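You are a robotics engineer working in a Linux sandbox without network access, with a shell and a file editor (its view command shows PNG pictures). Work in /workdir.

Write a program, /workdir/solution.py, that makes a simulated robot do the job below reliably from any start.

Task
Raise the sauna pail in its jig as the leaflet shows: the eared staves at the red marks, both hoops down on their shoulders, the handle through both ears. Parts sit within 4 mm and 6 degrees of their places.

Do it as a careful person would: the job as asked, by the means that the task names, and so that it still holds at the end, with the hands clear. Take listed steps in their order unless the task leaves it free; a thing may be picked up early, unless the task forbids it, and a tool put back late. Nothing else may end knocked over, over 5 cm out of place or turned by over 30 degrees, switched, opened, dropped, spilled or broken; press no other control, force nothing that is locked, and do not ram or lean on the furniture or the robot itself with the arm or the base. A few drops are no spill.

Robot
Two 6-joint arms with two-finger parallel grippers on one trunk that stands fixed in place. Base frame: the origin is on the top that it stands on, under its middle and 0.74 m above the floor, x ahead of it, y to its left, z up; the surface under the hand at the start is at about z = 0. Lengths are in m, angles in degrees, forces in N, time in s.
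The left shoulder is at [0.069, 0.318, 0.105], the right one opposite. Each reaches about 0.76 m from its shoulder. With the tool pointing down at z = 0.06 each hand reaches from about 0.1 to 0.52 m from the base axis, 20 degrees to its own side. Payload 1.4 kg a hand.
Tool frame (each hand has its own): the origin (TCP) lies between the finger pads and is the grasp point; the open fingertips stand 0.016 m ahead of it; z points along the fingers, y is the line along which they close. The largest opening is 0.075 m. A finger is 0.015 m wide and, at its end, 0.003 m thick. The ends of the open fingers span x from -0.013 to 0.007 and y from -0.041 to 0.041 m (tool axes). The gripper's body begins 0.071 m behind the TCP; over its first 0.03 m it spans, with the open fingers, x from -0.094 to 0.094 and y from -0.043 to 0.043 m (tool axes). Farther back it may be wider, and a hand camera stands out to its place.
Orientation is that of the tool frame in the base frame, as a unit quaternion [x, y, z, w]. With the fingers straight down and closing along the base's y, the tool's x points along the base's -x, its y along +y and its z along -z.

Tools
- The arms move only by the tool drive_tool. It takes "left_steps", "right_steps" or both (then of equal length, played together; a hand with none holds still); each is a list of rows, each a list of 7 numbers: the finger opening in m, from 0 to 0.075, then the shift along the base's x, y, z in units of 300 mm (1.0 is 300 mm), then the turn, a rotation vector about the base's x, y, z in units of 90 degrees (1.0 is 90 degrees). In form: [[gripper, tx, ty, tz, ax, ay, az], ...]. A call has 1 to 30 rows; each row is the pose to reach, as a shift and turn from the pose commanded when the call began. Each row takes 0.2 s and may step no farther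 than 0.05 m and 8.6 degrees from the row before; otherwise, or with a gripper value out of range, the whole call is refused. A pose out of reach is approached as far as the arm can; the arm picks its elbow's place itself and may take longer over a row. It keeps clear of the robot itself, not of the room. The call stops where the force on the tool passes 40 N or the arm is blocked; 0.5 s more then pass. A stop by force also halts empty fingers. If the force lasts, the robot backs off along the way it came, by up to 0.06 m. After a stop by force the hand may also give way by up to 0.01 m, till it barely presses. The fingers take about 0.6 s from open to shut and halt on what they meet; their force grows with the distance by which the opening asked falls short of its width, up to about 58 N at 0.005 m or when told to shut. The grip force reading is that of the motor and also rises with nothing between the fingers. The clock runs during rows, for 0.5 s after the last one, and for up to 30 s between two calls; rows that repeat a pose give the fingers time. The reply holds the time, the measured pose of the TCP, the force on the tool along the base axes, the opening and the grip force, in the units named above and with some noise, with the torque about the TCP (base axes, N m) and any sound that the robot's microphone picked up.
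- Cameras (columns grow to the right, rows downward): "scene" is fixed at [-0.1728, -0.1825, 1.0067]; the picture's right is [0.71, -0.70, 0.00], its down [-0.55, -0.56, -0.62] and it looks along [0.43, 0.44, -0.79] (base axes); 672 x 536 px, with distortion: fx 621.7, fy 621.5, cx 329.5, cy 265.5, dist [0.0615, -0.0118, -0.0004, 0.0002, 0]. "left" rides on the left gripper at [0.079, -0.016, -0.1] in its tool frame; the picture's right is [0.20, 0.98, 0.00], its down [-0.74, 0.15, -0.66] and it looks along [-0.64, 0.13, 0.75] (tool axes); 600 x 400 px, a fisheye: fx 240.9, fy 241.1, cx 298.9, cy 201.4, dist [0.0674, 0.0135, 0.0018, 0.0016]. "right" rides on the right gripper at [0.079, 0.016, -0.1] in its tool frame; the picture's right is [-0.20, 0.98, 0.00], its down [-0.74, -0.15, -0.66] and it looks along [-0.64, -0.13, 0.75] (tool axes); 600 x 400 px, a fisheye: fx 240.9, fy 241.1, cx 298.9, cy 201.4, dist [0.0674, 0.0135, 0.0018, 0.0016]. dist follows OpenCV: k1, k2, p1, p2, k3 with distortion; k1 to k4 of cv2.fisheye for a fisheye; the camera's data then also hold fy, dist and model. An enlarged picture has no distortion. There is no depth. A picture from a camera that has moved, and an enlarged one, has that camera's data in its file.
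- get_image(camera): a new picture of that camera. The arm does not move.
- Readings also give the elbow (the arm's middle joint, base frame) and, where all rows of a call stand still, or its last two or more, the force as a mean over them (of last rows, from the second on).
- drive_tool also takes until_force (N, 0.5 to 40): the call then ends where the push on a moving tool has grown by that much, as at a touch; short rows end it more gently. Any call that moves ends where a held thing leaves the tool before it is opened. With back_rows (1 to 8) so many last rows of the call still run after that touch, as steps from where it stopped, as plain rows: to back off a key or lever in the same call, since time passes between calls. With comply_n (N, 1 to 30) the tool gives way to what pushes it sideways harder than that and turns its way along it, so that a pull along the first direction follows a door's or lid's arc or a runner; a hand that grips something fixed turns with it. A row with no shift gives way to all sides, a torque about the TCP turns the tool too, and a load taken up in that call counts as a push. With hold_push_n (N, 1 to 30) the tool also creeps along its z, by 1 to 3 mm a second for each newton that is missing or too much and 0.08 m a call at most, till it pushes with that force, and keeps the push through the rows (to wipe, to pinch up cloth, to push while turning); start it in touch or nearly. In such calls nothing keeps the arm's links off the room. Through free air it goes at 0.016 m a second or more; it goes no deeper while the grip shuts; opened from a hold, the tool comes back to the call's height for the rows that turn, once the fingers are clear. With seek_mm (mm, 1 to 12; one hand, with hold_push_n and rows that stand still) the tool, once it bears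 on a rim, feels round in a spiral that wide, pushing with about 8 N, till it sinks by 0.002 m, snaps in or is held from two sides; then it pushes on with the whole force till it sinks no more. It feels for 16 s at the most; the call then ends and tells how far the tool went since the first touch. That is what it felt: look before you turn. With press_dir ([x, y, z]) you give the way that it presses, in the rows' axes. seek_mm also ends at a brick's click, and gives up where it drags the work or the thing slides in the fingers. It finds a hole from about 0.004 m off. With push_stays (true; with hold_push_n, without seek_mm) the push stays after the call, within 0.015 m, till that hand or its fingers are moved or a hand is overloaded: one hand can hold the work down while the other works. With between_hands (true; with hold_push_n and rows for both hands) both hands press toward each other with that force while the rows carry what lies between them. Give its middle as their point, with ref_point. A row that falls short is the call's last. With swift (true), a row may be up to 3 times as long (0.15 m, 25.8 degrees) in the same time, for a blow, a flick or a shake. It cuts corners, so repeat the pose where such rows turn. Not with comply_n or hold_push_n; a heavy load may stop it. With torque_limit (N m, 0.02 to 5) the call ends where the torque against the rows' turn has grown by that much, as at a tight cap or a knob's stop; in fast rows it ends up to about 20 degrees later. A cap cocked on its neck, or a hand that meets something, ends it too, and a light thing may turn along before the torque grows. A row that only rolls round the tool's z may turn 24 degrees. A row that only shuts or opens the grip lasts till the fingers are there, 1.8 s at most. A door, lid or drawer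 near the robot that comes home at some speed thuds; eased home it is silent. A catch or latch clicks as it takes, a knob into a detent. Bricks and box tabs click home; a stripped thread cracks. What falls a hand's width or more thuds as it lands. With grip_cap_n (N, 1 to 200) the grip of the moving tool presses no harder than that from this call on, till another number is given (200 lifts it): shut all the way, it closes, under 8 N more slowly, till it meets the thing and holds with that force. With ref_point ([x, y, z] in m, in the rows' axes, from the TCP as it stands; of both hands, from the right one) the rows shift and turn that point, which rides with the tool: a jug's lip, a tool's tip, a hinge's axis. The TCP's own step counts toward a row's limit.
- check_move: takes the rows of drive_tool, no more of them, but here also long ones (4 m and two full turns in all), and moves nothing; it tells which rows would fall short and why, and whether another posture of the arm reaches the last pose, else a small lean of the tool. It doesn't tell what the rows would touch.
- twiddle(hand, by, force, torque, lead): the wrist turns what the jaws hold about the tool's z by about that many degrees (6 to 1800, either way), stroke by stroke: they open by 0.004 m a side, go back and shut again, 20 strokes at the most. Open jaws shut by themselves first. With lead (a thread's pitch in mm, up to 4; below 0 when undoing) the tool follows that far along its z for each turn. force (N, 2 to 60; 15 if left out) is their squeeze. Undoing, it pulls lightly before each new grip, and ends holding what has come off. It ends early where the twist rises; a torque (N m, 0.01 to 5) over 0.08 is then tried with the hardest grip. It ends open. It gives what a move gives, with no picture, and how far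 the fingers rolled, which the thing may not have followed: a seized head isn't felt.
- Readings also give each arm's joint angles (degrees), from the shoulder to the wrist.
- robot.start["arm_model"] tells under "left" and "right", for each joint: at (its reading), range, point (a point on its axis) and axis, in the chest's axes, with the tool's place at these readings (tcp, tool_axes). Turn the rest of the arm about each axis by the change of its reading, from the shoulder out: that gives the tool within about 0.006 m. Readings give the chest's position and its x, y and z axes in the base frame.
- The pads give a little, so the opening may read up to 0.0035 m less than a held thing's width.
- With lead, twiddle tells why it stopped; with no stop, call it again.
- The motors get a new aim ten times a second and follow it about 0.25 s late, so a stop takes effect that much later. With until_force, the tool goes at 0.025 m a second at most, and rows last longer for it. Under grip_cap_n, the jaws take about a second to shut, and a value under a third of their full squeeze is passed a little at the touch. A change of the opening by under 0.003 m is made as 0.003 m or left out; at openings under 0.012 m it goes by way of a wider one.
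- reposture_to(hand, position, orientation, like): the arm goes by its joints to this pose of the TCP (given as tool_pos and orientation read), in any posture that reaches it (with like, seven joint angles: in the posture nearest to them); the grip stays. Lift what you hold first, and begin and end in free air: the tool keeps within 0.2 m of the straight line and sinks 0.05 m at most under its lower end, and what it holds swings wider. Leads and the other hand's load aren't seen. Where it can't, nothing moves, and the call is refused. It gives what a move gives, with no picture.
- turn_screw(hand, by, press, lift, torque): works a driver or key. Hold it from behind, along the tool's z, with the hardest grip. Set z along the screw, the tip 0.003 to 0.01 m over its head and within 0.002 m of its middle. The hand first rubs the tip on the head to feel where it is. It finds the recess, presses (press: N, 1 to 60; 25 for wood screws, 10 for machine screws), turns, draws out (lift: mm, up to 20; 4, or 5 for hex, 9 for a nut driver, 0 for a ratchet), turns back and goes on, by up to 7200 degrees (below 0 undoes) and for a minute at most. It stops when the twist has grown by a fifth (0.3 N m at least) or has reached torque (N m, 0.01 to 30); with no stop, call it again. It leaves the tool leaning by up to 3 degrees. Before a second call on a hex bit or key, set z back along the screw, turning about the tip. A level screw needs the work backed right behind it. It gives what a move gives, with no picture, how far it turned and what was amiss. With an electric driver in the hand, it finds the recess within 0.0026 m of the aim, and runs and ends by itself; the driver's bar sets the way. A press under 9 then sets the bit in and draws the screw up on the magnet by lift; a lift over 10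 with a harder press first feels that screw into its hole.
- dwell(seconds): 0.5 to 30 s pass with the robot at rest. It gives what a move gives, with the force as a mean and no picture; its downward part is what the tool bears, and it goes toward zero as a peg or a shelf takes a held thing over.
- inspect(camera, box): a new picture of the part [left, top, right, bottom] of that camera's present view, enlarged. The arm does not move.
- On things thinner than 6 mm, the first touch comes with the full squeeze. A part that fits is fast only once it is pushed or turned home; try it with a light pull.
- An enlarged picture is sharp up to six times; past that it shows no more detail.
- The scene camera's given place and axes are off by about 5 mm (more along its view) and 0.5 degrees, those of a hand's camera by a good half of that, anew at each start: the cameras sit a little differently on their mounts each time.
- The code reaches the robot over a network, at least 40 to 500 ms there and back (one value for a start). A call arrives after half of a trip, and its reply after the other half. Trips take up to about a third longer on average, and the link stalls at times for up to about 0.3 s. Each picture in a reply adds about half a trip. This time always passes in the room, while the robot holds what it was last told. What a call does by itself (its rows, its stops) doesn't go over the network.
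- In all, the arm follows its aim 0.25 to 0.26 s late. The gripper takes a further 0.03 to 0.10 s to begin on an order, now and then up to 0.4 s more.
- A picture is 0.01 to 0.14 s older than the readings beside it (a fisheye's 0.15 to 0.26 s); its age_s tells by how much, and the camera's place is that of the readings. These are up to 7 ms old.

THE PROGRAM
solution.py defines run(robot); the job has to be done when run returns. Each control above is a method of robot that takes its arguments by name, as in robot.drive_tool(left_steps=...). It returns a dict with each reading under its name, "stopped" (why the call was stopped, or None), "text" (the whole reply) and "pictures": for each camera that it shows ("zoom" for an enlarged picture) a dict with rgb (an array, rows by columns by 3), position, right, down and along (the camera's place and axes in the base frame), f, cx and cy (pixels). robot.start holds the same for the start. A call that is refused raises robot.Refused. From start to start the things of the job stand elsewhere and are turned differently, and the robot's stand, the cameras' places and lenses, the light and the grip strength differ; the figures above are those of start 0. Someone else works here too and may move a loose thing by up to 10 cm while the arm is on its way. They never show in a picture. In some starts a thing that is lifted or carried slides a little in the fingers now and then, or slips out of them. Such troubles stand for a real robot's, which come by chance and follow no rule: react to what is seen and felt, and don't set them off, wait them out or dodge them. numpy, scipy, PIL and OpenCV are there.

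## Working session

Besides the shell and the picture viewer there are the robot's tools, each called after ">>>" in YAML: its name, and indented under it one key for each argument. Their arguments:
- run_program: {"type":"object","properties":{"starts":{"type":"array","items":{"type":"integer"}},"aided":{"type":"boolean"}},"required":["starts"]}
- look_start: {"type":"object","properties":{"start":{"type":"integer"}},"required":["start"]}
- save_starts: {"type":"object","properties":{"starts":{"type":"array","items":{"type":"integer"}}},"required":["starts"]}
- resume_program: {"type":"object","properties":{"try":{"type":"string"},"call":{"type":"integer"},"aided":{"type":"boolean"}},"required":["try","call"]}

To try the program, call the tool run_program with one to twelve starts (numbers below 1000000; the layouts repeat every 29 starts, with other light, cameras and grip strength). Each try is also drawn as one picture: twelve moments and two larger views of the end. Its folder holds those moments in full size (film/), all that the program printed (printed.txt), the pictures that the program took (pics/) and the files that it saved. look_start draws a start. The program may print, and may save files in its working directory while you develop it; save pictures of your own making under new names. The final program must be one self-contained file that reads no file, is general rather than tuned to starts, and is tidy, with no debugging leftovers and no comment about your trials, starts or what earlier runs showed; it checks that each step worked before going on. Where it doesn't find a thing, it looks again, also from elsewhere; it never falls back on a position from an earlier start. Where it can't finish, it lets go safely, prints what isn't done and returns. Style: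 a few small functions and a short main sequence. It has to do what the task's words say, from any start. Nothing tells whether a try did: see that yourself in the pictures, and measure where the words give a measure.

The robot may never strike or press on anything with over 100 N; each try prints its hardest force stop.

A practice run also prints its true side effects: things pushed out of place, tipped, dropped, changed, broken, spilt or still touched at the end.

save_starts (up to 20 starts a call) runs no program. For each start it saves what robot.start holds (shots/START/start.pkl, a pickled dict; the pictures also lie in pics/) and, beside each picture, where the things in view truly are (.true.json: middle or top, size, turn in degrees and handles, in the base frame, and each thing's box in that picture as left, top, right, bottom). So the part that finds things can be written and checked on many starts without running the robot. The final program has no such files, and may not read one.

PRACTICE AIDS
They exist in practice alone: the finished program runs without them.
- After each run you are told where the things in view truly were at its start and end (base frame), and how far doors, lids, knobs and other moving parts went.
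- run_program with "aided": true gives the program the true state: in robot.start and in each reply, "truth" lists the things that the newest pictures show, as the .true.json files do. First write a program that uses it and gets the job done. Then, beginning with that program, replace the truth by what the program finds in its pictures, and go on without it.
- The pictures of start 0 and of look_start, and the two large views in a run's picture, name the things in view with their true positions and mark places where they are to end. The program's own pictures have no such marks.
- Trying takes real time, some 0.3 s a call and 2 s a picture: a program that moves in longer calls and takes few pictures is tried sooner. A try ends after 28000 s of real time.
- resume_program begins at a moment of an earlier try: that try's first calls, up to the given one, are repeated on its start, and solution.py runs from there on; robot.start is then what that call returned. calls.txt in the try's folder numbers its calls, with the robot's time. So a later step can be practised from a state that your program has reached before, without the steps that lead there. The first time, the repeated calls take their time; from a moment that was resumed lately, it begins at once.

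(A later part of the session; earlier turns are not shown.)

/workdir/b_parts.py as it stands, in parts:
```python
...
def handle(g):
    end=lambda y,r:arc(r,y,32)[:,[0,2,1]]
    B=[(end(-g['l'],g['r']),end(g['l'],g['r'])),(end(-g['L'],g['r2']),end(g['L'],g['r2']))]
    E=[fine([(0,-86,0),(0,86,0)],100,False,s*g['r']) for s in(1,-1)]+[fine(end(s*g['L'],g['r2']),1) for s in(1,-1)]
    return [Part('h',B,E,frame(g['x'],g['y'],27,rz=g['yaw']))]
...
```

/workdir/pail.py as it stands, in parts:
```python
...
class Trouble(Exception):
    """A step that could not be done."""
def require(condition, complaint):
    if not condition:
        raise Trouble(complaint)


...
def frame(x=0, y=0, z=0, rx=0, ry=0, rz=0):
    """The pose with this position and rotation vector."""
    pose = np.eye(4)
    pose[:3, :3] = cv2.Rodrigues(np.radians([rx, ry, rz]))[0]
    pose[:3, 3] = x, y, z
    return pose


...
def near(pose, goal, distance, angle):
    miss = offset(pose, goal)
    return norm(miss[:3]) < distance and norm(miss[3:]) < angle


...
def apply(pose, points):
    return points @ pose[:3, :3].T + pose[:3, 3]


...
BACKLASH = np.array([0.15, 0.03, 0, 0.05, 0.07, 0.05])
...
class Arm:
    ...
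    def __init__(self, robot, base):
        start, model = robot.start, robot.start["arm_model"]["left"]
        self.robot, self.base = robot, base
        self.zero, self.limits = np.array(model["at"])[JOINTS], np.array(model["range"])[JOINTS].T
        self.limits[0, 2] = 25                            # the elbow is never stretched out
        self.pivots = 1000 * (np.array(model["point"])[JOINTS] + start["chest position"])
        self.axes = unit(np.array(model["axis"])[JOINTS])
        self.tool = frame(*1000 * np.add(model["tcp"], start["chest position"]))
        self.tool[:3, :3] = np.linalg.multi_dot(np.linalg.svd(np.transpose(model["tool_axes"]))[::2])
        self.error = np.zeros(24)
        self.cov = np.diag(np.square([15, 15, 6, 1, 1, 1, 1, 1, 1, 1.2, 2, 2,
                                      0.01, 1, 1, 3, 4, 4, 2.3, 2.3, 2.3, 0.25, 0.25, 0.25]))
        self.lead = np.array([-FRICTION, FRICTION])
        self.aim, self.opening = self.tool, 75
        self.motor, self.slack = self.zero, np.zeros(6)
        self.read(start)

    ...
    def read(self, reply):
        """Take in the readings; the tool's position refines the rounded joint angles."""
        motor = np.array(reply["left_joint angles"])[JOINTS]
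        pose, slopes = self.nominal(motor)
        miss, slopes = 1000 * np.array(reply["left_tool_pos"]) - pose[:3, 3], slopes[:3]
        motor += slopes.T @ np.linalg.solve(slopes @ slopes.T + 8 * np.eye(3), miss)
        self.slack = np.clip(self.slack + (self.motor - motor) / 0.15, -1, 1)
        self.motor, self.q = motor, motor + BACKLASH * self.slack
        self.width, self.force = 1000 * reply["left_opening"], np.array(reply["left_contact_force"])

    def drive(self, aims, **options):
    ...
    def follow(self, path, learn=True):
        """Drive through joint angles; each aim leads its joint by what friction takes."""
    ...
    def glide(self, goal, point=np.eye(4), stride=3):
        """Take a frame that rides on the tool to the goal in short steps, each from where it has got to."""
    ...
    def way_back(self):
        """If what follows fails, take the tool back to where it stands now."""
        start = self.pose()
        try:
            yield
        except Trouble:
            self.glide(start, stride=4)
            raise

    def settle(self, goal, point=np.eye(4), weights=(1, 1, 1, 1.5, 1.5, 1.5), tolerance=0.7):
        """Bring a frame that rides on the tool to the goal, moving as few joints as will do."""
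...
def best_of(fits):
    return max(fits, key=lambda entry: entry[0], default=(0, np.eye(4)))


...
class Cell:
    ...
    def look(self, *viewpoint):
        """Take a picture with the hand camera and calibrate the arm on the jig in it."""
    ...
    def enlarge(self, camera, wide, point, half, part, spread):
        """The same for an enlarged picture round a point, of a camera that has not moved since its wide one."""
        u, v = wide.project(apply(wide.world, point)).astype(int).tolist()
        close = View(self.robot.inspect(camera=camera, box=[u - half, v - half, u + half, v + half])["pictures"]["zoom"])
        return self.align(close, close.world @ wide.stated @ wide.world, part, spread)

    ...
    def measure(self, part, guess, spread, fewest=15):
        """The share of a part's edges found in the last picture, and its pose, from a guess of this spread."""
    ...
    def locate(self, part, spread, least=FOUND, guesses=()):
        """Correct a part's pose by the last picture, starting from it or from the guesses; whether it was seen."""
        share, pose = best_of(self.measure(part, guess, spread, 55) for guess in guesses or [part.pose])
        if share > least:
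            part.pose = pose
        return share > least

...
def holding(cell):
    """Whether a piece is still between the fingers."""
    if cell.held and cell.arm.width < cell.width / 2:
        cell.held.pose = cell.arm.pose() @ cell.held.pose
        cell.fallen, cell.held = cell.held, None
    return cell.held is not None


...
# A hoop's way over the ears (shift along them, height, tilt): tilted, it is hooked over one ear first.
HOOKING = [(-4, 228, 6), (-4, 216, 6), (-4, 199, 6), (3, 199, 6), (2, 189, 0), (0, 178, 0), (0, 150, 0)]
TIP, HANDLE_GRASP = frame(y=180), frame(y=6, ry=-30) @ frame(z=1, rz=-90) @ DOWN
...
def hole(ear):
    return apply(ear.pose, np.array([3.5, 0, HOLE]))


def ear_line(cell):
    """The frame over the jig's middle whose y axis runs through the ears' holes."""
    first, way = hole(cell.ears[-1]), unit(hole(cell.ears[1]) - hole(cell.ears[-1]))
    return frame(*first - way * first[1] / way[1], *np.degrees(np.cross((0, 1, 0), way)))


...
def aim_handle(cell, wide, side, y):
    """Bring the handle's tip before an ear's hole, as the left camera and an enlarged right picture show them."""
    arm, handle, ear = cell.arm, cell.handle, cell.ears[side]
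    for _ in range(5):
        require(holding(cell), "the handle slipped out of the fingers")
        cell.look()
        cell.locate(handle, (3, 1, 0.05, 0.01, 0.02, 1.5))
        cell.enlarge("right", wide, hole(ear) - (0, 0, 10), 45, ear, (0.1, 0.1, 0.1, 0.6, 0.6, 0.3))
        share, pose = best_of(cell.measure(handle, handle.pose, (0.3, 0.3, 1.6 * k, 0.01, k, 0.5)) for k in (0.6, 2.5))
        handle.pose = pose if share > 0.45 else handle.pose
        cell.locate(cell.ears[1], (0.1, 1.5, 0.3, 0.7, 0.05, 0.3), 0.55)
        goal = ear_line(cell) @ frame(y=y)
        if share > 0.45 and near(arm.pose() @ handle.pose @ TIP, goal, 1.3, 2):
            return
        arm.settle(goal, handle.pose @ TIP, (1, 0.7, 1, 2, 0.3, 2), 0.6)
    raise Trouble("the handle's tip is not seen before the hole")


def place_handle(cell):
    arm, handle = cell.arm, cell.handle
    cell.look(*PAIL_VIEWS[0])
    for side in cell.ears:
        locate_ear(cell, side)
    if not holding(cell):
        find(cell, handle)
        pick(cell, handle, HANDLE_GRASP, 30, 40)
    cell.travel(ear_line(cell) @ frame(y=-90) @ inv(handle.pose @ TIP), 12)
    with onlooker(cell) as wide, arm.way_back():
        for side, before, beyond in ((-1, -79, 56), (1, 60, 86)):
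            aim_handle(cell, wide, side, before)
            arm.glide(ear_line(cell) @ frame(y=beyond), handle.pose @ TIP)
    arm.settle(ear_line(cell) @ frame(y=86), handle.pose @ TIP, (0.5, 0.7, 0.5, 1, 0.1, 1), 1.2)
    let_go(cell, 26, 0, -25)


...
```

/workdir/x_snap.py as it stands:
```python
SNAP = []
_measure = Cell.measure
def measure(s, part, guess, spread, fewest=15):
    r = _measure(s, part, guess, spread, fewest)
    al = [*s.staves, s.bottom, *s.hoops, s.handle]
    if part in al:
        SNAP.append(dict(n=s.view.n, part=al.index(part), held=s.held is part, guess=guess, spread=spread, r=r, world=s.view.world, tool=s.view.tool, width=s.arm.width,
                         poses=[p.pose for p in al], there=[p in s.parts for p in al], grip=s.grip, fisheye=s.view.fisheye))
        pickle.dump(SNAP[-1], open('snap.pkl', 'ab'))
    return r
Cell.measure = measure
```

```bash
cd /workdir; python3 - <<'E'
p='src/g_job.py'; s=open(p).read()
s=s.replace("HOOKING = [(-4, 228, 6), (-4, 216, 6), (-4, 199, 6), (3, 199, 6), (2, 189, 0), (0, 178, 0), (0, 150, 0)]",
"HOOKING = [(-7, 228, 6), (-7, 216, 6), (-7, 199, 6), (6, 199, 6), (5, 189, 0), (0, 178, 0), (0, 150, 0)]")
old=s[s.index("    arm, handle, ear = cell.arm, cell.handle, cell.ears[side]\n    for _ in range(5):"):s.index("def place_handle")]
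new='''    arm, handle, ear = cell.arm, cell.handle, cell.ears[side]

    def possible(pose):                                   # at the second ear, the handle runs through the first
        return side < 0 or norm(apply(inv(arm.pose() @ pose), hole(cell.ears[-1]))[::2]) < 2.4
    for _ in range(5):
        require(holding(cell), "the handle slipped out of the fingers")
        cell.look()
        cell.locate(handle, (3, 1, 0.05, 0.01, 0.02, 1.5))
        cell.enlarge("right", wide, hole(ear) - (0, 0, 10), 45, ear, (0.1, 0.1, 0.1, 0.6, 0.6, 0.3))
        fits = [cell.measure(handle, handle.pose, (0.3, 0.3, 1.6 * k, 0.01, k, 0.5)) for k in (0.4, 1, 2.5)]
        share, pose = best_of(entry for entry in fits if entry[0] > 0.42 and possible(entry[1]))
        handle.pose = pose if share else handle.pose
        cell.locate(cell.ears[1], (0.1, 1.5, 0.3, 0.7, 0.05, 0.3), 0.55)
        goal = ear_line(cell) @ frame(y=y)
        if share and near(arm.pose() @ handle.pose @ TIP, goal, 1.3, 2):
            return
        arm.settle(goal, handle.pose @ TIP, (1, 0.7, 1, 2, 0.3, 2), 0.6)
    raise Trouble("the handle's tip is not seen before the hole")


'''
s=s.replace(old,new); open(p,'w').write(s)
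p='src/d_arm.py'; s=open(p).read()
s=s.replace('''        """If what follows fails, take the tool back to where it stands now."""
        start = self.pose()
        try:
            yield
        except Trouble:
            self.glide(start, stride=4)
            raise
''','''        """If what follows fails, take the tool back along the way it went."""
        self.trail = [self.q]
        try:
            yield
        except Trouble:
            self.follow(np.array(self.trail[::-1]), False)
            raise
''')
s=s.replace("self.motor, self.slack = self.zero, np.zeros(6)\n","self.motor, self.slack, self.trail = self.zero, np.zeros(6), []\n")
s=s.replace("        self.motor, self.q = motor, motor + BACKLASH * self.slack\n","        self.motor, self.q = motor, motor + BACKLASH * self.slack\n        self.trail.append(self.q)\n")
open(p,'w').write(s)
E
./build.sh '{"keep":0,"extra":"/workdir/x_snap.py"}'; grep -n "trail" pail.py; cat t_m5.py; cat t_mock.py | head -60
```

```text
423:        self.motor, self.slack, self.trail = self.zero, np.zeros(6), []
490:        self.trail.append(self.q)
551:        self.trail = [self.q]
555:            self.follow(np.array(self.trail[::-1]), False)
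from t_mock import *
_l=S.lower; done=set()
def lower(cell,*a):
    if cell.held not in done: done.add(cell.held); raise S.Trouble('forced')
    _l(cell,*a)
S.lower=lower
_p=S.persist
def persist(cell,step,*a):
    t=time.time(); r=_p(cell,step,*a); print(step.__name__,a,r,round(time.time()-t,1),flush=True); return r
S.persist=persist
go(int(sys.argv[1]),only=17)
"""Kinematic dry run: no vision (fits return the prior), truth for the loose pieces."""
import sys,pickle,json,time,importlib
import pail as S
from pail import *
np.set_printoptions(precision=2,suppress=True,linewidth=200)
class Mock:
    class Refused(Exception): pass
    def __init__(s,n):
        s.start=pickle.load(open(f'shots/{n}/start.pkl','rb')); s.k=Arm(s,np.eye(4)); s.q=s.k.motor.copy(); s.aim=s.k.tool; s.open=.075; s.n=0; s.rows=0
    def reply(s):
        p=s.k.nominal(s.q)[0]; q=np.insert(s.q,2,0); s.n+=1
        return {'left_joint angles':q.tolist(),'left_tool_pos':p[:3,3]/1000,'left_opening':s.open,'left_contact_force':[0,0,0],'stopped':None,'text':''}
    def drive_tool(s,left_steps=None,right_steps=None,**k):
        rows=np.array(left_steps or right_steps); assert len(rows)<=30; s.rows+=len(rows)
        P=[moved(s.aim,r[1:]*ROW) for r in rows]
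        for a,b in zip([s.aim]+P,P):
            o=offset(b,a); assert norm(o[:3])<50 and norm(o[3:])<8.6,o
        if left_steps:
            s.open=rows[-1][0] or s.want/1000
            for p in P:
                for _ in range(10):
                    now,J=s.k.nominal(s.q); s.q=s.q+np.linalg.solve(J,offset(p,now))
            s.aim=P[-1]
        return s.reply()
    def dwell(s,**k): return s.reply()
    def get_image(s,camera): s.n+=1; return {'pictures':{camera:s.start['pictures'][camera]}}
    def inspect(s,camera,box): s.n+=1; return {'pictures':{'zoom':s.start['pictures'][camera]}}
S.FRICTION[:]=0; S.BACKLASH[:]=0
S.fit=lambda view,part,place,cov,scenery,fewest=15:(np.zeros(len(cov)),cov,1.0)
_pick=S.pick
def pick(cell,piece,grasp,*a):
    cell.robot.want=piece.width
    if piece.name=='bottom': 
        t=piece.pose@grasp; print('  bottom at',piece.pose[:2,3],'lean',np.degrees(np.arccos(-t[2,2])).round(),'room',round(cell.room(t,38,[piece]),2))
    _pick(cell,piece,grasp,*a)
S.pick=pick
import os
LEAF=pickle.load(open('v/leaf.pkl','rb')) if os.path.exists('v/leaf.pkl') else {}
def go(n,override={},only=None):
    r=Mock(n); T={t['name']:t for t in json.load(open(f'shots/{n}/pics/000_scene.true.json'))['things']}
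    def place(name):
        t=T[name]; c=np.array(t['centre'])*1000-(300,350,0); return frame(*override.get(name,c[:2]),0,rz=t['yaw'])
    def spot(cell,piece):
        piece.pose=frame(*CRADLE) if piece is cell.handle else place({'bottom':'pail bottom'}.get(piece.name,piece.name)); cell.parts.append(piece)
    S.spot=spot
    def station(cell):
        arm=cell.arm; arm.lead[:]=0; arm.base=frame(-300,-350); L=make_leaflet()
        L.pose=LEAF.get(n,frame(200,-20))
        cell.parts+=[L]; cell.scene.world=cell.scene.world@inv(arm.base); cell.shoulder.pose=arm.base@frame(*arm.pivots[0])
    cell=Cell(r); station(cell); t=time.time()
    for name,*step in S.STEPS[1:only]:
        if not S.persist(cell,*step): print('FAILED',n,name); S.persist(cell,S.put_back); break
    print('start',n,'calls',r.n,'rows',r.rows,'time',round(time.time()-t)); return cell
if __name__=='__main__':
    for n in sys.argv[1:]: go(int(n))
```

```bash
cd /workdir; ls shots | tr '\n' ' '; cat t_m2.py; (timeout 550 python3 t_m2.py 3 2>&1 | tail -8)
```

```text
0 10 11 12 14 15 16 18 2 20 21 22 23 24 25 26 28 3 30 33 42 5 6 7 8 9 from t_mock import *
import cProfile,pstats
_p=S.persist
def persist(cell,step,*a):
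    t=time.time(); r=_p(cell,step,*a); print(step.__name__,a,r,round(time.time()-t,1),flush=True); return r
S.persist=persist
go(int(sys.argv[1]))
Trouble: the handle does not lie midway in upright ears
Trouble: the handle does not lie midway in upright ears
Trouble: the handle does not lie midway in upright ears
Trouble: the handle does not lie midway in upright ears
true_handle () False 24.3
FAILED 3 its centring
put_back () True 0.0
start 3 calls 1119 rows 4829 time 92
```

>>> run_program:
  starts: [70,71,72,73,74,75,76,77,78,79,80,81]

```text
start 70: the program ran to its end; ended at 1136 s after 772 calls; force stops 0; side effects: none; picture: runs/042_start70/film.png
truly, at the start (base frame, m): pail bottom middle [0.418, 0.679, 0.025], turned -73.0 degrees; plain stave middle [0.226, 0.52, 0.069], turned -90.0 degrees; plain stave middle [0.278, 0.52, 0.069], turned -90.0 degrees; plain stave middle [0.33, 0.52, 0.069], turned -90.0 degrees; plain stave middle [0.382, 0.52, 0.069], turned -90.0 degrees; eared stave middle [0.434, 0.52, 0.1], turned -90.0 degrees; plain stave middle [0.226, 0.18, 0.069], turned -90.0 degrees; plain stave middle [0.278, 0.18, 0.069], turned -90.0 degrees; plain stave middle [0.33, 0.18, 0.069], turned -90.0 degrees; plain stave middle [0.382, 0.18, 0.069], turned -90.0 degrees; eared stave middle [0.434, 0.18, 0.1], turned -90.0 degrees; broad hoop middle [0.184, 0.689, 0.011], turned -80.0 degrees; narrow hoop middle [0.293, 0.009, 0.007], turned -53.0 degrees; pail handle middle [0.44, 0.025, 0.027], turned -90.0 degrees; new leather middle [0.3, -0.365, 0.008], turned -90.0 degrees; leaflet middle [0.632, 0.312, 0.133], turned -92.0 degrees
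truly, at the end (base frame, m): pail bottom middle [0.3, 0.35, 0.047], turned -90.0 degrees; plain stave middle [0.257, 0.409, 0.075], turned -144.0 degrees; plain stave middle [0.344, 0.409, 0.075], turned 144.0 degrees; plain stave middle [0.23, 0.373, 0.075], turned -108.0 degrees; plain stave middle [0.37, 0.372, 0.075], turned 109.0 degrees; eared stave middle [0.3, 0.425, 0.106], turned 180.0 degrees; plain stave middle [0.231, 0.327, 0.075], turned -72.0 degrees; plain stave middle [0.257, 0.29, 0.075], turned -35.0 degrees; plain stave middle [0.343, 0.291, 0.075], turned 36.0 degrees; plain stave middle [0.37, 0.327, 0.075], turned 72.0 degrees; eared stave middle [0.3, 0.276, 0.106], turned 0.0 degrees; broad hoop middle [0.3, 0.35, 0.055], turned -41.0 degrees; narrow hoop middle [0.3, 0.35, 0.111], turned -29.0 degrees; pail handle middle [0.3, 0.35, 0.179], turned -90.0 degrees; new leather middle [0.3, -0.365, 0.008], turned -90.0 degrees; new leather middle [0.25, -0.44, 0.008], turned -90.0 degrees
   SLID at call 384 plain stave [1.05 0.37 1.53 0.17 0.27 0.5 ]
   SLID at call 527 broad hoop [ 0.57 -0.24  1.03 -0.66  1.19  0.99]
== end: call 772, 2313s cpu 146 0:0 1:1 2:16 3:59 4:96 5:137 6:170 7:208 8:240 9:279 10:320 11:354 12:388 13:430 14:532 15:534 16:613 17:615 18:715

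start 71: the program ran to its end; ended at 1152 s after 719 calls; force stops 0; side effects: none; picture: runs/042_start71/film.png
truly, at the start (base frame, m): pail bottom middle [0.43, 0.68, 0.025], turned -90.0 degrees; plain stave middle [0.226, 0.52, 0.069], turned -90.0 degrees; plain stave middle [0.278, 0.52, 0.069], turned -90.0 degrees; plain stave middle [0.33, 0.52, 0.069], turned -90.0 degrees; plain stave middle [0.382, 0.52, 0.069], turned -90.0 degrees; eared stave middle [0.434, 0.52, 0.1], turned -90.0 degrees; plain stave middle [0.226, 0.18, 0.069], turned -90.0 degrees; plain stave middle [0.278, 0.18, 0.069], turned -90.0 degrees; plain stave middle [0.33, 0.18, 0.069], turned -90.0 degrees; plain stave middle [0.382, 0.18, 0.069], turned -90.0 degrees; eared stave middle [0.434, 0.18, 0.1], turned -90.0 degrees; broad hoop middle [0.235, 0.706, 0.011], turned -111.0 degrees; narrow hoop middle [0.306, -0.012, 0.007], turned -77.0 degrees; pail handle middle [0.44, 0.025, 0.027], turned -90.0 degrees; new leather middle [0.3, -0.365, 0.008], turned -90.0 degrees; new leather middle [0.25, -0.44, 0.008], turned -90.0 degrees
truly, at the end (base frame, m): pail bottom middle [0.3, 0.35, 0.047], turned -162.0 degrees; plain stave middle [0.257, 0.409, 0.075], turned -144.0 degrees; plain stave middle [0.344, 0.409, 0.075], turned 144.0 degrees; plain stave middle [0.23, 0.373, 0.075], turned -109.0 degrees; plain stave middle [0.37, 0.373, 0.075], turned 109.0 degrees; eared stave middle [0.301, 0.424, 0.106], turned -180.0 degrees; plain stave middle [0.231, 0.327, 0.075], turned -72.0 degrees; plain stave middle [0.257, 0.29, 0.075], turned -35.0 degrees; plain stave middle [0.343, 0.29, 0.075], turned 36.0 degrees; plain stave middle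 [0.37, 0.327, 0.075], turned 72.0 degrees; eared stave middle [0.3, 0.276, 0.106], turned 1.0 degrees; broad hoop middle [0.3, 0.35, 0.055], turned -130.0 degrees; narrow hoop middle [0.301, 0.35, 0.111], turned -36.0 degrees; pail handle middle [0.301, 0.35, 0.179], turned -90.0 degrees; new leather middle [0.3, -0.365, 0.008], turned -90.0 degrees; new leather middle [0.25, -0.44, 0.008], turned -90.0 degrees
== end: call 719, 2276s cpu 135 0:0 1:1 2:16 3:54 4:93 5:131 6:163 7:199 8:236 9:272 10:310 11:342 12:374 13:410 14:500 15:502 16:583 17:585 18:688

start 72: the program ran to its end; ended at 1148 s after 736 calls; force stops 0; side effects: none; picture: runs/042_start72/film.png
truly, at the start (base frame, m): pail bottom middle [0.466, 0.681, 0.025], turned -72.0 degrees; plain stave middle [0.226, 0.52, 0.069], turned -90.0 degrees; plain stave middle [0.278, 0.52, 0.069], turned -90.0 degrees; plain stave middle [0.33, 0.52, 0.069], turned -90.0 degrees; plain stave middle [0.382, 0.52, 0.069], turned -90.0 degrees; eared stave middle [0.434, 0.519, 0.1], turned -91.0 degrees; plain stave middle [0.226, 0.18, 0.069], turned -90.0 degrees; plain stave middle [0.278, 0.18, 0.069], turned -90.0 degrees; plain stave middle [0.33, 0.18, 0.069], turned -90.0 degrees; plain stave middle [0.382, 0.18, 0.069], turned -90.0 degrees; eared stave middle [0.434, 0.18, 0.1], turned -90.0 degrees; broad hoop middle [0.261, 0.694, 0.011], turned -93.0 degrees; narrow hoop middle [0.213, -0.007, 0.007], turned -106.0 degrees; pail handle middle [0.44, 0.025, 0.027], turned -90.0 degrees; new leather middle [0.3, -0.365, 0.008], turned -90.0 degrees; new leather middle [0.25, -0.44, 0.008], turned -90.0 degrees
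truly, at the end (base frame, m): pail bottom middle [0.3, 0.35, 0.047], turned -126.0 degrees; plain stave middle [0.257, 0.409, 0.075], turned -144.0 degrees; plain stave middle [0.343, 0.409, 0.075], turned 144.0 degrees; plain stave middle [0.23, 0.372, 0.075], turned -108.0 degrees; plain stave middle [0.37, 0.372, 0.075], turned 108.0 degrees; eared stave middle [0.3, 0.424, 0.106], turned -180.0 degrees; plain stave middle [0.23, 0.327, 0.075], turned -71.0 degrees; plain stave middle [0.257, 0.291, 0.075], turned -35.0 degrees; plain stave middle [0.343, 0.29, 0.075], turned 36.0 degrees; plain stave middle [0.37, 0.327, 0.075], turned 72.0 degrees; eared stave middle [0.3, 0.276, 0.106], turned 0.0 degrees; broad hoop middle [0.3, 0.35, 0.055], turned -100.0 degrees; narrow hoop middle [0.3, 0.35, 0.111], turned -21.0 degrees; pail handle middle [0.3, 0.35, 0.179], turned -90.0 degrees; new leather middle [0.3, -0.365, 0.008], turned -90.0 degrees; new leather middle [0.25, -0.44, 0.008], turned -90.0 degrees
Trouble: the bottom is not where it was
   SLID at call 203 plain stave [-1.11  0.32  1.62 -0.08  0.86 -0.15]
   SLID at call 499 broad hoop [ 0.41 -0.04 -1.15  0.08 -1.12  0.26]
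   SLID at call 502 broad hoop [-0.14 -0.39  2.17 -0.59  1.22  0.41]
== end: call 736, 2389s cpu 145 0:0 1:1 2:16 3:63 4:104 5:142 6:177 7:210 8:246 9:283 10:319 11:352 12:382 13:420 14:512 15:514 16:590 17:592 18:707

start 73: the program ran to its end; ended at 998 s after 719 calls; force stops 0; side effects: none; picture: runs/042_start73/film.png
truly, at the start (base frame, m): pail bottom middle [0.453, 0.68, 0.025], turned -91.0 degrees; plain stave middle [0.226, 0.52, 0.069], turned -90.0 degrees; plain stave middle [0.278, 0.52, 0.069], turned -90.0 degrees; plain stave middle [0.33, 0.52, 0.069], turned -90.0 degrees; plain stave middle [0.382, 0.52, 0.069], turned -90.0 degrees; eared stave middle [0.434, 0.52, 0.1], turned -90.0 degrees; plain stave middle [0.226, 0.18, 0.069], turned -90.0 degrees; plain stave middle [0.278, 0.18, 0.069], turned -90.0 degrees; plain stave middle [0.33, 0.18, 0.069], turned -90.0 degrees; plain stave middle [0.382, 0.18, 0.069], turned -90.0 degrees; eared stave middle [0.434, 0.18, 0.1], turned -90.0 degrees; broad hoop middle [0.225, 0.665, 0.011], turned -79.0 degrees; narrow hoop middle [0.276, -0.011, 0.007], turned -79.0 degrees; pail handle middle [0.44, 0.025, 0.027], turned -90.0 degrees; new leather middle [0.3, -0.365, 0.008], turned -90.0 degrees; new leather middle [0.25, -0.44, 0.008], turned -90.0 degrees
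truly, at the end (base frame, m): pail bottom middle [0.3, 0.35, 0.047], turned -90.0 degrees; plain stave middle [0.258, 0.41, 0.075], turned -144.0 degrees; plain stave middle [0.344, 0.409, 0.075], turned 144.0 degrees; plain stave middle [0.23, 0.373, 0.075], turned -109.0 degrees; plain stave middle [0.37, 0.373, 0.075], turned 108.0 degrees; eared stave middle [0.301, 0.424, 0.106], turned 180.0 degrees; plain stave middle [0.23, 0.328, 0.075], turned -72.0 degrees; plain stave middle [0.256, 0.292, 0.075], turned -36.0 degrees; plain stave middle [0.344, 0.292, 0.075], turned 36.0 degrees; plain stave middle [0.371, 0.328, 0.075], turned 72.0 degrees; eared stave middle [0.301, 0.276, 0.106], turned 0.0 degrees; broad hoop middle [0.3, 0.35, 0.055], turned -99.0 degrees; narrow hoop middle [0.3, 0.35, 0.111], turned -38.0 degrees; pail handle middle [0.301, 0.35, 0.179], turned -90.0 degrees; new leather middle [0.3, -0.365, 0.008], turned -90.0 degrees; new leather middle [0.25, -0.44, 0.008], turned -90.0 degrees
   SLID at call 606 handle [-4.12  0.07  2.86 -0.01 -0.34  0.27]
== end: call 719, 2085s cpu 140 0:0 1:1 2:16 3:59 4:100 5:143 6:178 7:210 8:246 9:285 10:320 11:358 12:391 13:428 14:509 15:511 16:583 17:585 18:689

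start 74: the program ran to its end; ended at 1019 s after 715 calls; force stops 0; side effects: none; picture: runs/042_start74/film.png
truly, at the start (base frame, m): pail bottom middle [0.479, 0.705, 0.025], turned -121.0 degrees; plain stave middle [0.226, 0.52, 0.069], turned -90.0 degrees; plain stave middle [0.278, 0.52, 0.069], turned -90.0 degrees; plain stave middle [0.33, 0.52, 0.069], turned -90.0 degrees; plain stave middle [0.382, 0.52, 0.069], turned -90.0 degrees; eared stave middle [0.434, 0.52, 0.1], turned -90.0 degrees; plain stave middle [0.226, 0.18, 0.069], turned -90.0 degrees; plain stave middle [0.278, 0.18, 0.069], turned -90.0 degrees; plain stave middle [0.33, 0.18, 0.069], turned -90.0 degrees; plain stave middle [0.382, 0.18, 0.069], turned -90.0 degrees; eared stave middle [0.434, 0.18, 0.1], turned -90.0 degrees; broad hoop middle [0.257, 0.692, 0.011], turned -92.0 degrees; narrow hoop middle [0.291, -0.017, 0.007], turned -79.0 degrees; pail handle middle [0.44, 0.025, 0.027], turned -90.0 degrees; new leather middle [0.3, -0.365, 0.008], turned -90.0 degrees; new leather middle [0.25, -0.44, 0.008], turned -90.0 degrees
truly, at the end (base frame, m): pail bottom middle [0.3, 0.35, 0.047], turned -162.0 degrees; plain stave middle [0.257, 0.41, 0.075], turned -144.0 degrees; plain stave middle [0.343, 0.409, 0.075], turned 144.0 degrees; plain stave middle [0.23, 0.373, 0.075], turned -108.0 degrees; plain stave middle [0.37, 0.373, 0.075], turned 109.0 degrees; eared stave middle [0.3, 0.424, 0.106], turned 180.0 degrees; plain stave middle [0.23, 0.327, 0.075], turned -71.0 degrees; plain stave middle [0.256, 0.291, 0.075], turned -36.0 degrees; plain stave middle [0.343, 0.291, 0.075], turned 36.0 degrees; plain stave middle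 [0.37, 0.328, 0.075], turned 72.0 degrees; eared stave middle [0.3, 0.276, 0.106], turned 0.0 degrees; broad hoop middle [0.3, 0.35, 0.055], turned -98.0 degrees; narrow hoop middle [0.3, 0.35, 0.111], turned -54.0 degrees; pail handle middle [0.3, 0.349, 0.179], turned -91.0 degrees; new leather middle [0.3, -0.365, 0.008], turned -90.0 degrees; new leather middle [0.25, -0.44, 0.008], turned -90.0 degrees
Trouble: the bottom is not where it was
   SLID at call 607 handle [-2.61  0.99  0.24 -0.08 -0.63  0.12]
== end: call 715, 2160s cpu 150 0:0 1:1 2:16 3:56 4:95 5:139 6:172 7:205 8:239 9:273 10:307 11:348 12:380 13:418 14:512 15:514 16:586 17:588 18:691

start 75: the program ran to its end; ended at 1162 s after 749 calls; force stops 0; side effects: none; picture: runs/042_start75/film.png
truly, at the start (base frame, m): pail bottom middle [0.422, 0.682, 0.025], turned -115.0 degrees; plain stave middle [0.226, 0.52, 0.069], turned -90.0 degrees; plain stave middle [0.278, 0.52, 0.069], turned -90.0 degrees; plain stave middle [0.33, 0.52, 0.069], turned -90.0 degrees; plain stave middle [0.382, 0.52, 0.069], turned -90.0 degrees; eared stave middle [0.434, 0.519, 0.1], turned -90.0 degrees; plain stave middle [0.226, 0.18, 0.069], turned -90.0 degrees; plain stave middle [0.278, 0.18, 0.069], turned -90.0 degrees; plain stave middle [0.33, 0.18, 0.069], turned -90.0 degrees; plain stave middle [0.382, 0.18, 0.069], turned -90.0 degrees; eared stave middle [0.434, 0.18, 0.1], turned -90.0 degrees; broad hoop middle [0.197, 0.686, 0.011], turned -94.0 degrees; narrow hoop middle [0.288, 0.012, 0.007], turned -90.0 degrees; pail handle middle [0.44, 0.025, 0.027], turned -90.0 degrees; new leather middle [0.3, -0.365, 0.008], turned -90.0 degrees; new leather middle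 [0.25, -0.44, 0.008], turned -90.0 degrees
truly, at the end (base frame, m): pail bottom middle [0.301, 0.35, 0.047], turned -162.0 degrees; plain stave middle [0.258, 0.41, 0.075], turned -145.0 degrees; plain stave middle [0.344, 0.409, 0.075], turned 144.0 degrees; plain stave middle [0.23, 0.374, 0.075], turned -109.0 degrees; plain stave middle [0.37, 0.372, 0.075], turned 108.0 degrees; eared stave middle [0.301, 0.424, 0.106], turned 180.0 degrees; plain stave middle [0.231, 0.327, 0.075], turned -72.0 degrees; plain stave middle [0.257, 0.291, 0.075], turned -36.0 degrees; plain stave middle [0.344, 0.291, 0.075], turned 36.0 degrees; plain stave middle [0.37, 0.327, 0.075], turned 72.0 degrees; eared stave middle [0.301, 0.276, 0.106], turned 1.0 degrees; broad hoop middle [0.3, 0.35, 0.055], turned -95.0 degrees; narrow hoop middle [0.3, 0.35, 0.111], turned -35.0 degrees; pail handle middle [0.301, 0.35, 0.179], turned -90.0 degrees; new leather middle [0.3, -0.365, 0.008], turned -90.0 degrees; new leather middle [0.25, -0.44, 0.008], turned -90.0 degrees
   !! 431 stopped in row 16 (left hand): the held thing left the tool; the commanded pose is now the measured one []
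   TROUBLE at call 431: the arm was stopped: stopped in row 16 (left hand): the held thing left the tool; the commanded pose is now the measured one
Trouble: the arm was stopped: stopped in row 16 (left hand): the held thing left the tool; the commanded pose is now the measured one
== end: call 749, 2380s cpu 145 0:0 1:1 2:16 3:49 4:84 5:129 6:164 7:198 8:234 9:270 10:308 11:340 12:378 13:412 14:530 15:532 16:605 17:607 18:719

start 76: the program ran to its end; ended at 1067 s after 723 calls; force stops 0; side effects: none; picture: runs/042_start76/film.png
truly, at the start (base frame, m): pail bottom middle [0.437, 0.678, 0.025], turned -83.0 degrees; plain stave middle [0.226, 0.52, 0.069], turned -90.0 degrees; plain stave middle [0.278, 0.52, 0.069], turned -90.0 degrees; plain stave middle [0.33, 0.52, 0.069], turned -90.0 degrees; plain stave middle [0.382, 0.52, 0.069], turned -90.0 degrees; eared stave middle [0.434, 0.52, 0.1], turned -90.0 degrees; plain stave middle [0.226, 0.18, 0.069], turned -90.0 degrees; plain stave middle [0.278, 0.18, 0.069], turned -90.0 degrees; plain stave middle [0.33, 0.18, 0.069], turned -90.0 degrees; plain stave middle [0.382, 0.18, 0.069], turned -90.0 degrees; eared stave middle [0.434, 0.18, 0.1], turned -90.0 degrees; broad hoop middle [0.231, 0.695, 0.011], turned -103.0 degrees; narrow hoop middle [0.18, 0.013, 0.007], turned -63.0 degrees; pail handle middle [0.44, 0.025, 0.027], turned -90.0 degrees; new leather middle [0.3, -0.365, 0.008], turned -90.0 degrees; new leather middle [0.25, -0.44, 0.008], turned -90.0 degrees
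truly, at the end (base frame, m): pail bottom middle [0.3, 0.35, 0.047], turned -126.0 degrees; plain stave middle [0.258, 0.41, 0.075], turned -144.0 degrees; plain stave middle [0.344, 0.409, 0.075], turned 144.0 degrees; plain stave middle [0.23, 0.373, 0.075], turned -109.0 degrees; plain stave middle [0.37, 0.372, 0.075], turned 108.0 degrees; eared stave middle [0.301, 0.424, 0.106], turned 180.0 degrees; plain stave middle [0.231, 0.326, 0.075], turned -72.0 degrees; plain stave middle [0.257, 0.29, 0.075], turned -35.0 degrees; plain stave middle [0.344, 0.291, 0.075], turned 36.0 degrees; plain stave middle [0.37, 0.327, 0.075], turned 72.0 degrees; eared stave middle [0.301, 0.277, 0.106], turned 0.0 degrees; broad hoop middle [0.3, 0.35, 0.055], turned -122.0 degrees; narrow hoop middle [0.3, 0.351, 0.111], turned 37.0 degrees; pail handle middle [0.301, 0.35, 0.179], turned -90.0 degrees; new leather middle [0.3, -0.365, 0.008], turned -90.0 degrees; new leather middle [0.25, -0.44, 0.008], turned -90.0 degrees
   SLID at call 219 plain stave [ 0.2   0.04  9.17  0.7  -0.81 -0.97]
   SLID at call 393 plain stave [-1.23  0.42  1.96  0.01  0.71 -0.12]
   SLID at call 597 handle [-3.54  0.36  3.85 -0.01  0.51  0.01]
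== end: call 723, 2203s cpu 148 0:0 1:1 2:16 3:57 4:94 5:137 6:170 7:204 8:240 9:277 10:312 11:345 12:374 13:408 14:495 15:497 16:573 17:575 18:682

start 77: the simulator could not run this start; take another

start 78: the program ran to its end; ended at 1016 s after 717 calls; force stops 0; side effects: none; picture: runs/042_start78/film.png
truly, at the start (base frame, m): pail bottom middle [0.525, 0.664, 0.025], turned -75.0 degrees; plain stave middle [0.226, 0.52, 0.069], turned -90.0 degrees; plain stave middle [0.278, 0.52, 0.069], turned -90.0 degrees; plain stave middle [0.33, 0.52, 0.069], turned -90.0 degrees; plain stave middle [0.382, 0.52, 0.069], turned -90.0 degrees; eared stave middle [0.434, 0.52, 0.1], turned -90.0 degrees; plain stave middle [0.226, 0.18, 0.069], turned -90.0 degrees; plain stave middle [0.278, 0.18, 0.069], turned -90.0 degrees; plain stave middle [0.33, 0.18, 0.069], turned -90.0 degrees; plain stave middle [0.382, 0.18, 0.069], turned -90.0 degrees; eared stave middle [0.434, 0.18, 0.1], turned -90.0 degrees; broad hoop middle [0.226, 0.686, 0.011], turned -84.0 degrees; narrow hoop middle [0.289, -0.012, 0.007], turned -100.0 degrees; pail handle middle [0.44, 0.025, 0.027], turned -90.0 degrees; new leather middle [0.3, -0.365, 0.008], turned -90.0 degrees; new leather middle [0.25, -0.44, 0.008], turned -90.0 degrees
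truly, at the end (base frame, m): pail bottom middle [0.3, 0.35, 0.047], turned -126.0 degrees; plain stave middle [0.258, 0.407, 0.075], turned -144.0 degrees; plain stave middle [0.344, 0.409, 0.075], turned 143.0 degrees; plain stave middle [0.232, 0.371, 0.075], turned -108.0 degrees; plain stave middle [0.37, 0.372, 0.075], turned 107.0 degrees; eared stave middle [0.301, 0.424, 0.106], turned 179.0 degrees; plain stave middle [0.23, 0.325, 0.075], turned -70.0 degrees; plain stave middle [0.257, 0.289, 0.075], turned -35.0 degrees; plain stave middle [0.343, 0.291, 0.075], turned 36.0 degrees; plain stave middle [0.369, 0.327, 0.075], turned 72.0 degrees; eared stave middle [0.3, 0.276, 0.106], turned 1.0 degrees; broad hoop middle [0.299, 0.35, 0.055], turned -43.0 degrees; narrow hoop middle [0.299, 0.35, 0.111], turned -59.0 degrees; pail handle middle [0.301, 0.349, 0.179], turned -91.0 degrees; new leather middle [0.3, -0.365, 0.008], turned -90.0 degrees; new leather middle [0.25, -0.44, 0.008], turned -90.0 degrees
   SLID at call 267 plain stave [ 1.52 -0.25  1.05  0.21 -0.91 -0.21]
   SLID at call 380 plain stave [ 0.38 -0.12 -0.52 -0.39  1.19  0.14]
   SLID at call 602 handle [ 1.8   0.15 -1.75 -0.    0.4  -0.25]
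== end: call 717, 2224s cpu 138 0:0 1:1 2:16 3:53 4:93 5:133 6:171 7:206 8:241 9:274 10:312 11:348 12:384 13:415 14:503 15:505 16:575 17:577 18:679

start 79: the program ran to its end; ended at 1048 s after 779 calls; force stops 0; side effects: none; picture: runs/042_start79/film.png
truly, at the start (base frame, m): pail bottom middle [0.43, 0.723, 0.025], turned -112.0 degrees; plain stave middle [0.226, 0.52, 0.069], turned -90.0 degrees; plain stave middle [0.278, 0.52, 0.069], turned -90.0 degrees; plain stave middle [0.33, 0.52, 0.069], turned -90.0 degrees; plain stave middle [0.382, 0.52, 0.069], turned -90.0 degrees; eared stave middle [0.434, 0.52, 0.1], turned -90.0 degrees; plain stave middle [0.226, 0.18, 0.069], turned -90.0 degrees; plain stave middle [0.278, 0.18, 0.069], turned -90.0 degrees; plain stave middle [0.33, 0.18, 0.069], turned -90.0 degrees; plain stave middle [0.382, 0.18, 0.069], turned -90.0 degrees; eared stave middle [0.434, 0.18, 0.1], turned -90.0 degrees; broad hoop middle [0.202, 0.695, 0.011], turned -97.0 degrees; narrow hoop middle [0.3, 0.0, 0.007], turned -93.0 degrees; pail handle middle [0.44, 0.025, 0.027], turned -90.0 degrees; new leather middle [0.3, -0.365, 0.008], turned -90.0 degrees; new leather middle [0.25, -0.44, 0.008], turned -90.0 degrees
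truly, at the end (base frame, m): pail bottom middle [0.301, 0.35, 0.047], turned 162.0 degrees; plain stave middle [0.258, 0.41, 0.075], turned -145.0 degrees; plain stave middle [0.344, 0.409, 0.075], turned 144.0 degrees; plain stave middle [0.23, 0.373, 0.075], turned -109.0 degrees; plain stave middle [0.37, 0.372, 0.075], turned 108.0 degrees; eared stave middle [0.301, 0.424, 0.106], turned 180.0 degrees; plain stave middle [0.23, 0.327, 0.075], turned -72.0 degrees; plain stave middle [0.257, 0.291, 0.075], turned -36.0 degrees; plain stave middle [0.344, 0.29, 0.075], turned 36.0 degrees; plain stave middle [0.37, 0.327, 0.075], turned 72.0 degrees; eared stave middle [0.3, 0.276, 0.106], turned 0.0 degrees; broad hoop middle [0.3, 0.35, 0.055], turned -130.0 degrees; narrow hoop middle [0.3, 0.35, 0.111], turned -22.0 degrees; pail handle middle [0.301, 0.35, 0.179], turned -90.0 degrees; new leather middle [0.3, -0.365, 0.008], turned -90.0 degrees; new leather middle [0.25, -0.44, 0.008], turned -90.0 degrees
   SLID at call 77 eared stave [ 0.    0.15  2.   -0.06 -3.48 -0.03]
   SLID at call 194 plain stave [-1.01  0.16 -1.61  0.29 -0.15  0.02]
   SLID at call 227 plain stave [-2.1   0.22  4.27  0.19  1.37  0.1 ]
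   SLID at call 229 plain stave [ 0.08  0.04  0.07  0.11  0.28 -0.14]
   SLID at call 235 plain stave [ 0.55  0.   -0.77  0.24 -0.06 -0.03]
   SLID at call 238 plain stave [ 1.67 -0.29 -4.78 -0.23 -1.65 -0.22]
   SLID at call 243 plain stave [-0.42  0.12  3.19  0.21  2.01  0.09]
   SLID at call 247 plain stave [-1.41  0.11  1.4  -0.36 -1.4   0.43]
   SLID at call 249 plain stave [ 0.08  0.   -0.09  0.02 -0.04  0.07]
   SLID at call 255 plain stave [ 2.05 -0.12 -5.46 -0.3  -0.33 -0.2 ]
   SLID at call 257 plain stave [-2.27  0.11  5.76  0.5   0.07  0.19]
   SLID at call 263 plain stave [ 2.39 -0.09 -5.6  -0.51 -0.08 -0.31]
Trouble: the plain stave does not go down
   SLID at call 281 plain stave [-2.8   0.13  6.12  0.41 -0.33  0.18]
   SLID at call 283 plain stave [ 2.82 -0.12 -6.33 -0.43  0.37 -0.23]
   TROUBLE at call 566: the way is blocked
Trouble: the way is blocked
   SLID at call 662 handle [-2.19 -0.68  1.39 -0.61 -1.9   0.77]
== end: call 779, 2248s cpu 159 0:0 1:1 2:16 3:52 4:94 5:133 6:168 7:201 8:294 9:328 10:361 11:400 12:432 13:468 14:554 15:556 16:640 17:642 18:745

start 80: the program ran to its end; ended at 1061 s after 677 calls; force stops 0; side effects: none; picture: runs/042_start80/film.png
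truly, at the start (base frame, m): pail bottom middle [0.46, 0.689, 0.025], turned -68.0 degrees; plain stave middle [0.226, 0.52, 0.069], turned -90.0 degrees; plain stave middle [0.278, 0.52, 0.069], turned -90.0 degrees; plain stave middle [0.33, 0.52, 0.069], turned -90.0 degrees; plain stave middle [0.382, 0.52, 0.069], turned -90.0 degrees; eared stave middle [0.434, 0.52, 0.1], turned -90.0 degrees; plain stave middle [0.226, 0.18, 0.069], turned -90.0 degrees; plain stave middle [0.278, 0.18, 0.069], turned -90.0 degrees; plain stave middle [0.33, 0.18, 0.069], turned -90.0 degrees; plain stave middle [0.382, 0.18, 0.069], turned -90.0 degrees; eared stave middle [0.434, 0.18, 0.1], turned -90.0 degrees; broad hoop middle [0.223, 0.709, 0.011], turned -91.0 degrees; narrow hoop middle [0.284, 0.026, 0.007], turned -98.0 degrees; pail handle middle [0.44, 0.025, 0.027], turned -90.0 degrees; new leather middle [0.3, -0.365, 0.008], turned -90.0 degrees; new leather middle [0.25, -0.44, 0.008], turned -90.0 degrees
truly, at the end (base frame, m): pail bottom middle [0.3, 0.35, 0.047], turned -126.0 degrees; plain stave middle [0.258, 0.41, 0.075], turned -144.0 degrees; plain stave middle [0.344, 0.409, 0.075], turned 144.0 degrees; plain stave middle [0.23, 0.373, 0.075], turned -108.0 degrees; plain stave middle [0.37, 0.372, 0.075], turned 108.0 degrees; eared stave middle [0.302, 0.425, 0.106], turned 180.0 degrees; plain stave middle [0.231, 0.326, 0.075], turned -72.0 degrees; plain stave middle [0.257, 0.29, 0.075], turned -35.0 degrees; plain stave middle [0.344, 0.291, 0.075], turned 36.0 degrees; plain stave middle [0.37, 0.327, 0.075], turned 72.0 degrees; eared stave middle [0.301, 0.277, 0.106], turned 1.0 degrees; broad hoop middle [0.3, 0.35, 0.055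], turned -110.0 degrees; narrow hoop middle [0.3, 0.351, 0.111], turned -73.0 degrees; pail handle middle [0.302, 0.349, 0.179], turned -91.0 degrees; new leather middle [0.3, -0.365, 0.008], turned -90.0 degrees; new leather middle [0.25, -0.44, 0.008], turned -90.0 degrees
   SLID at call 354 plain stave [ 0.6  -0.17 -0.75 -0.3   1.03 -0.03]
   SLID at call 568 handle [-2.61  0.26  2.54 -0.01 -1.53  0.86]
== end: call 677, 2221s cpu 148 0:0 1:1 2:16 3:51 4:90 5:128 6:162 7:194 8:227 9:261 10:297 11:328 12:358 13:391 14:472 15:474 16:546 17:548 18:650

start 81: the program ran to its end; ended at 1278 s after 820 calls; force stops 0; side effects: none; picture: runs/042_start81/film.png
truly, at the start (base frame, m): pail bottom middle [0.481, 0.684, 0.025], turned -79.0 degrees; plain stave middle [0.226, 0.52, 0.069], turned -90.0 degrees; plain stave middle [0.278, 0.52, 0.069], turned -90.0 degrees; plain stave middle [0.33, 0.52, 0.069], turned -90.0 degrees; plain stave middle [0.382, 0.52, 0.069], turned -90.0 degrees; eared stave middle [0.434, 0.52, 0.1], turned -90.0 degrees; plain stave middle [0.226, 0.18, 0.069], turned -90.0 degrees; plain stave middle [0.278, 0.18, 0.069], turned -90.0 degrees; plain stave middle [0.33, 0.18, 0.069], turned -90.0 degrees; plain stave middle [0.382, 0.18, 0.069], turned -90.0 degrees; eared stave middle [0.434, 0.18, 0.1], turned -90.0 degrees; broad hoop middle [0.266, 0.684, 0.011], turned -102.0 degrees; narrow hoop middle [0.305, -0.015, 0.007], turned -97.0 degrees; pail handle middle [0.44, 0.025, 0.027], turned -90.0 degrees; new leather middle [0.3, -0.365, 0.008], turned -90.0 degrees; new leather middle [0.25, -0.44, 0.008], turned -90.0 degrees
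truly, at the end (base frame, m): pail bottom middle [0.3, 0.35, 0.047], turned -126.0 degrees; plain stave middle [0.257, 0.409, 0.075], turned -144.0 degrees; plain stave middle [0.343, 0.409, 0.075], turned 144.0 degrees; plain stave middle [0.23, 0.372, 0.075], turned -108.0 degrees; plain stave middle [0.37, 0.373, 0.075], turned 109.0 degrees; eared stave middle [0.3, 0.425, 0.106], turned -180.0 degrees; plain stave middle [0.231, 0.326, 0.075], turned -71.0 degrees; plain stave middle [0.258, 0.29, 0.075], turned -35.0 degrees; plain stave middle [0.344, 0.291, 0.075], turned 36.0 degrees; plain stave middle [0.37, 0.327, 0.075], turned 72.0 degrees; eared stave middle [0.301, 0.276, 0.106], turned 1.0 degrees; broad hoop middle [0.301, 0.35, 0.055], turned -106.0 degrees; narrow hoop middle [0.301, 0.35, 0.111], turned -70.0 degrees; pail handle middle [0.301, 0.35, 0.179], turned -90.0 degrees; new leather middle [0.3, -0.365, 0.008], turned -90.0 degrees; new leather middle [0.25, -0.44, 0.008], turned -90.0 degrees
   SLID at call 212 plain stave [-0.48 -0.1   0.08  0.1   2.8  -0.18]
Trouble: the broad hoop was not down
Trouble: the broad hoop was not down
   !! 608 stopped in row 7 (left hand): the held thing left the tool; the commanded pose is now the measured one []
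   TROUBLE at call 608: the arm was stopped: stopped in row 7 (left hand): the held thing left the tool; the commanded pose is now the measured one
Trouble: the arm was stopped: stopped in row 7 (left hand): the held thing left the tool; the commanded pose is now the measured one
== end: call 820, 2602s cpu 162 0:0 1:1 2:16 3:62 4:103 5:145 6:181 7:230 8:265 9:302 10:347 11:381 12:413 13:451 14:537 15:591 16:690 17:692 18:792
```

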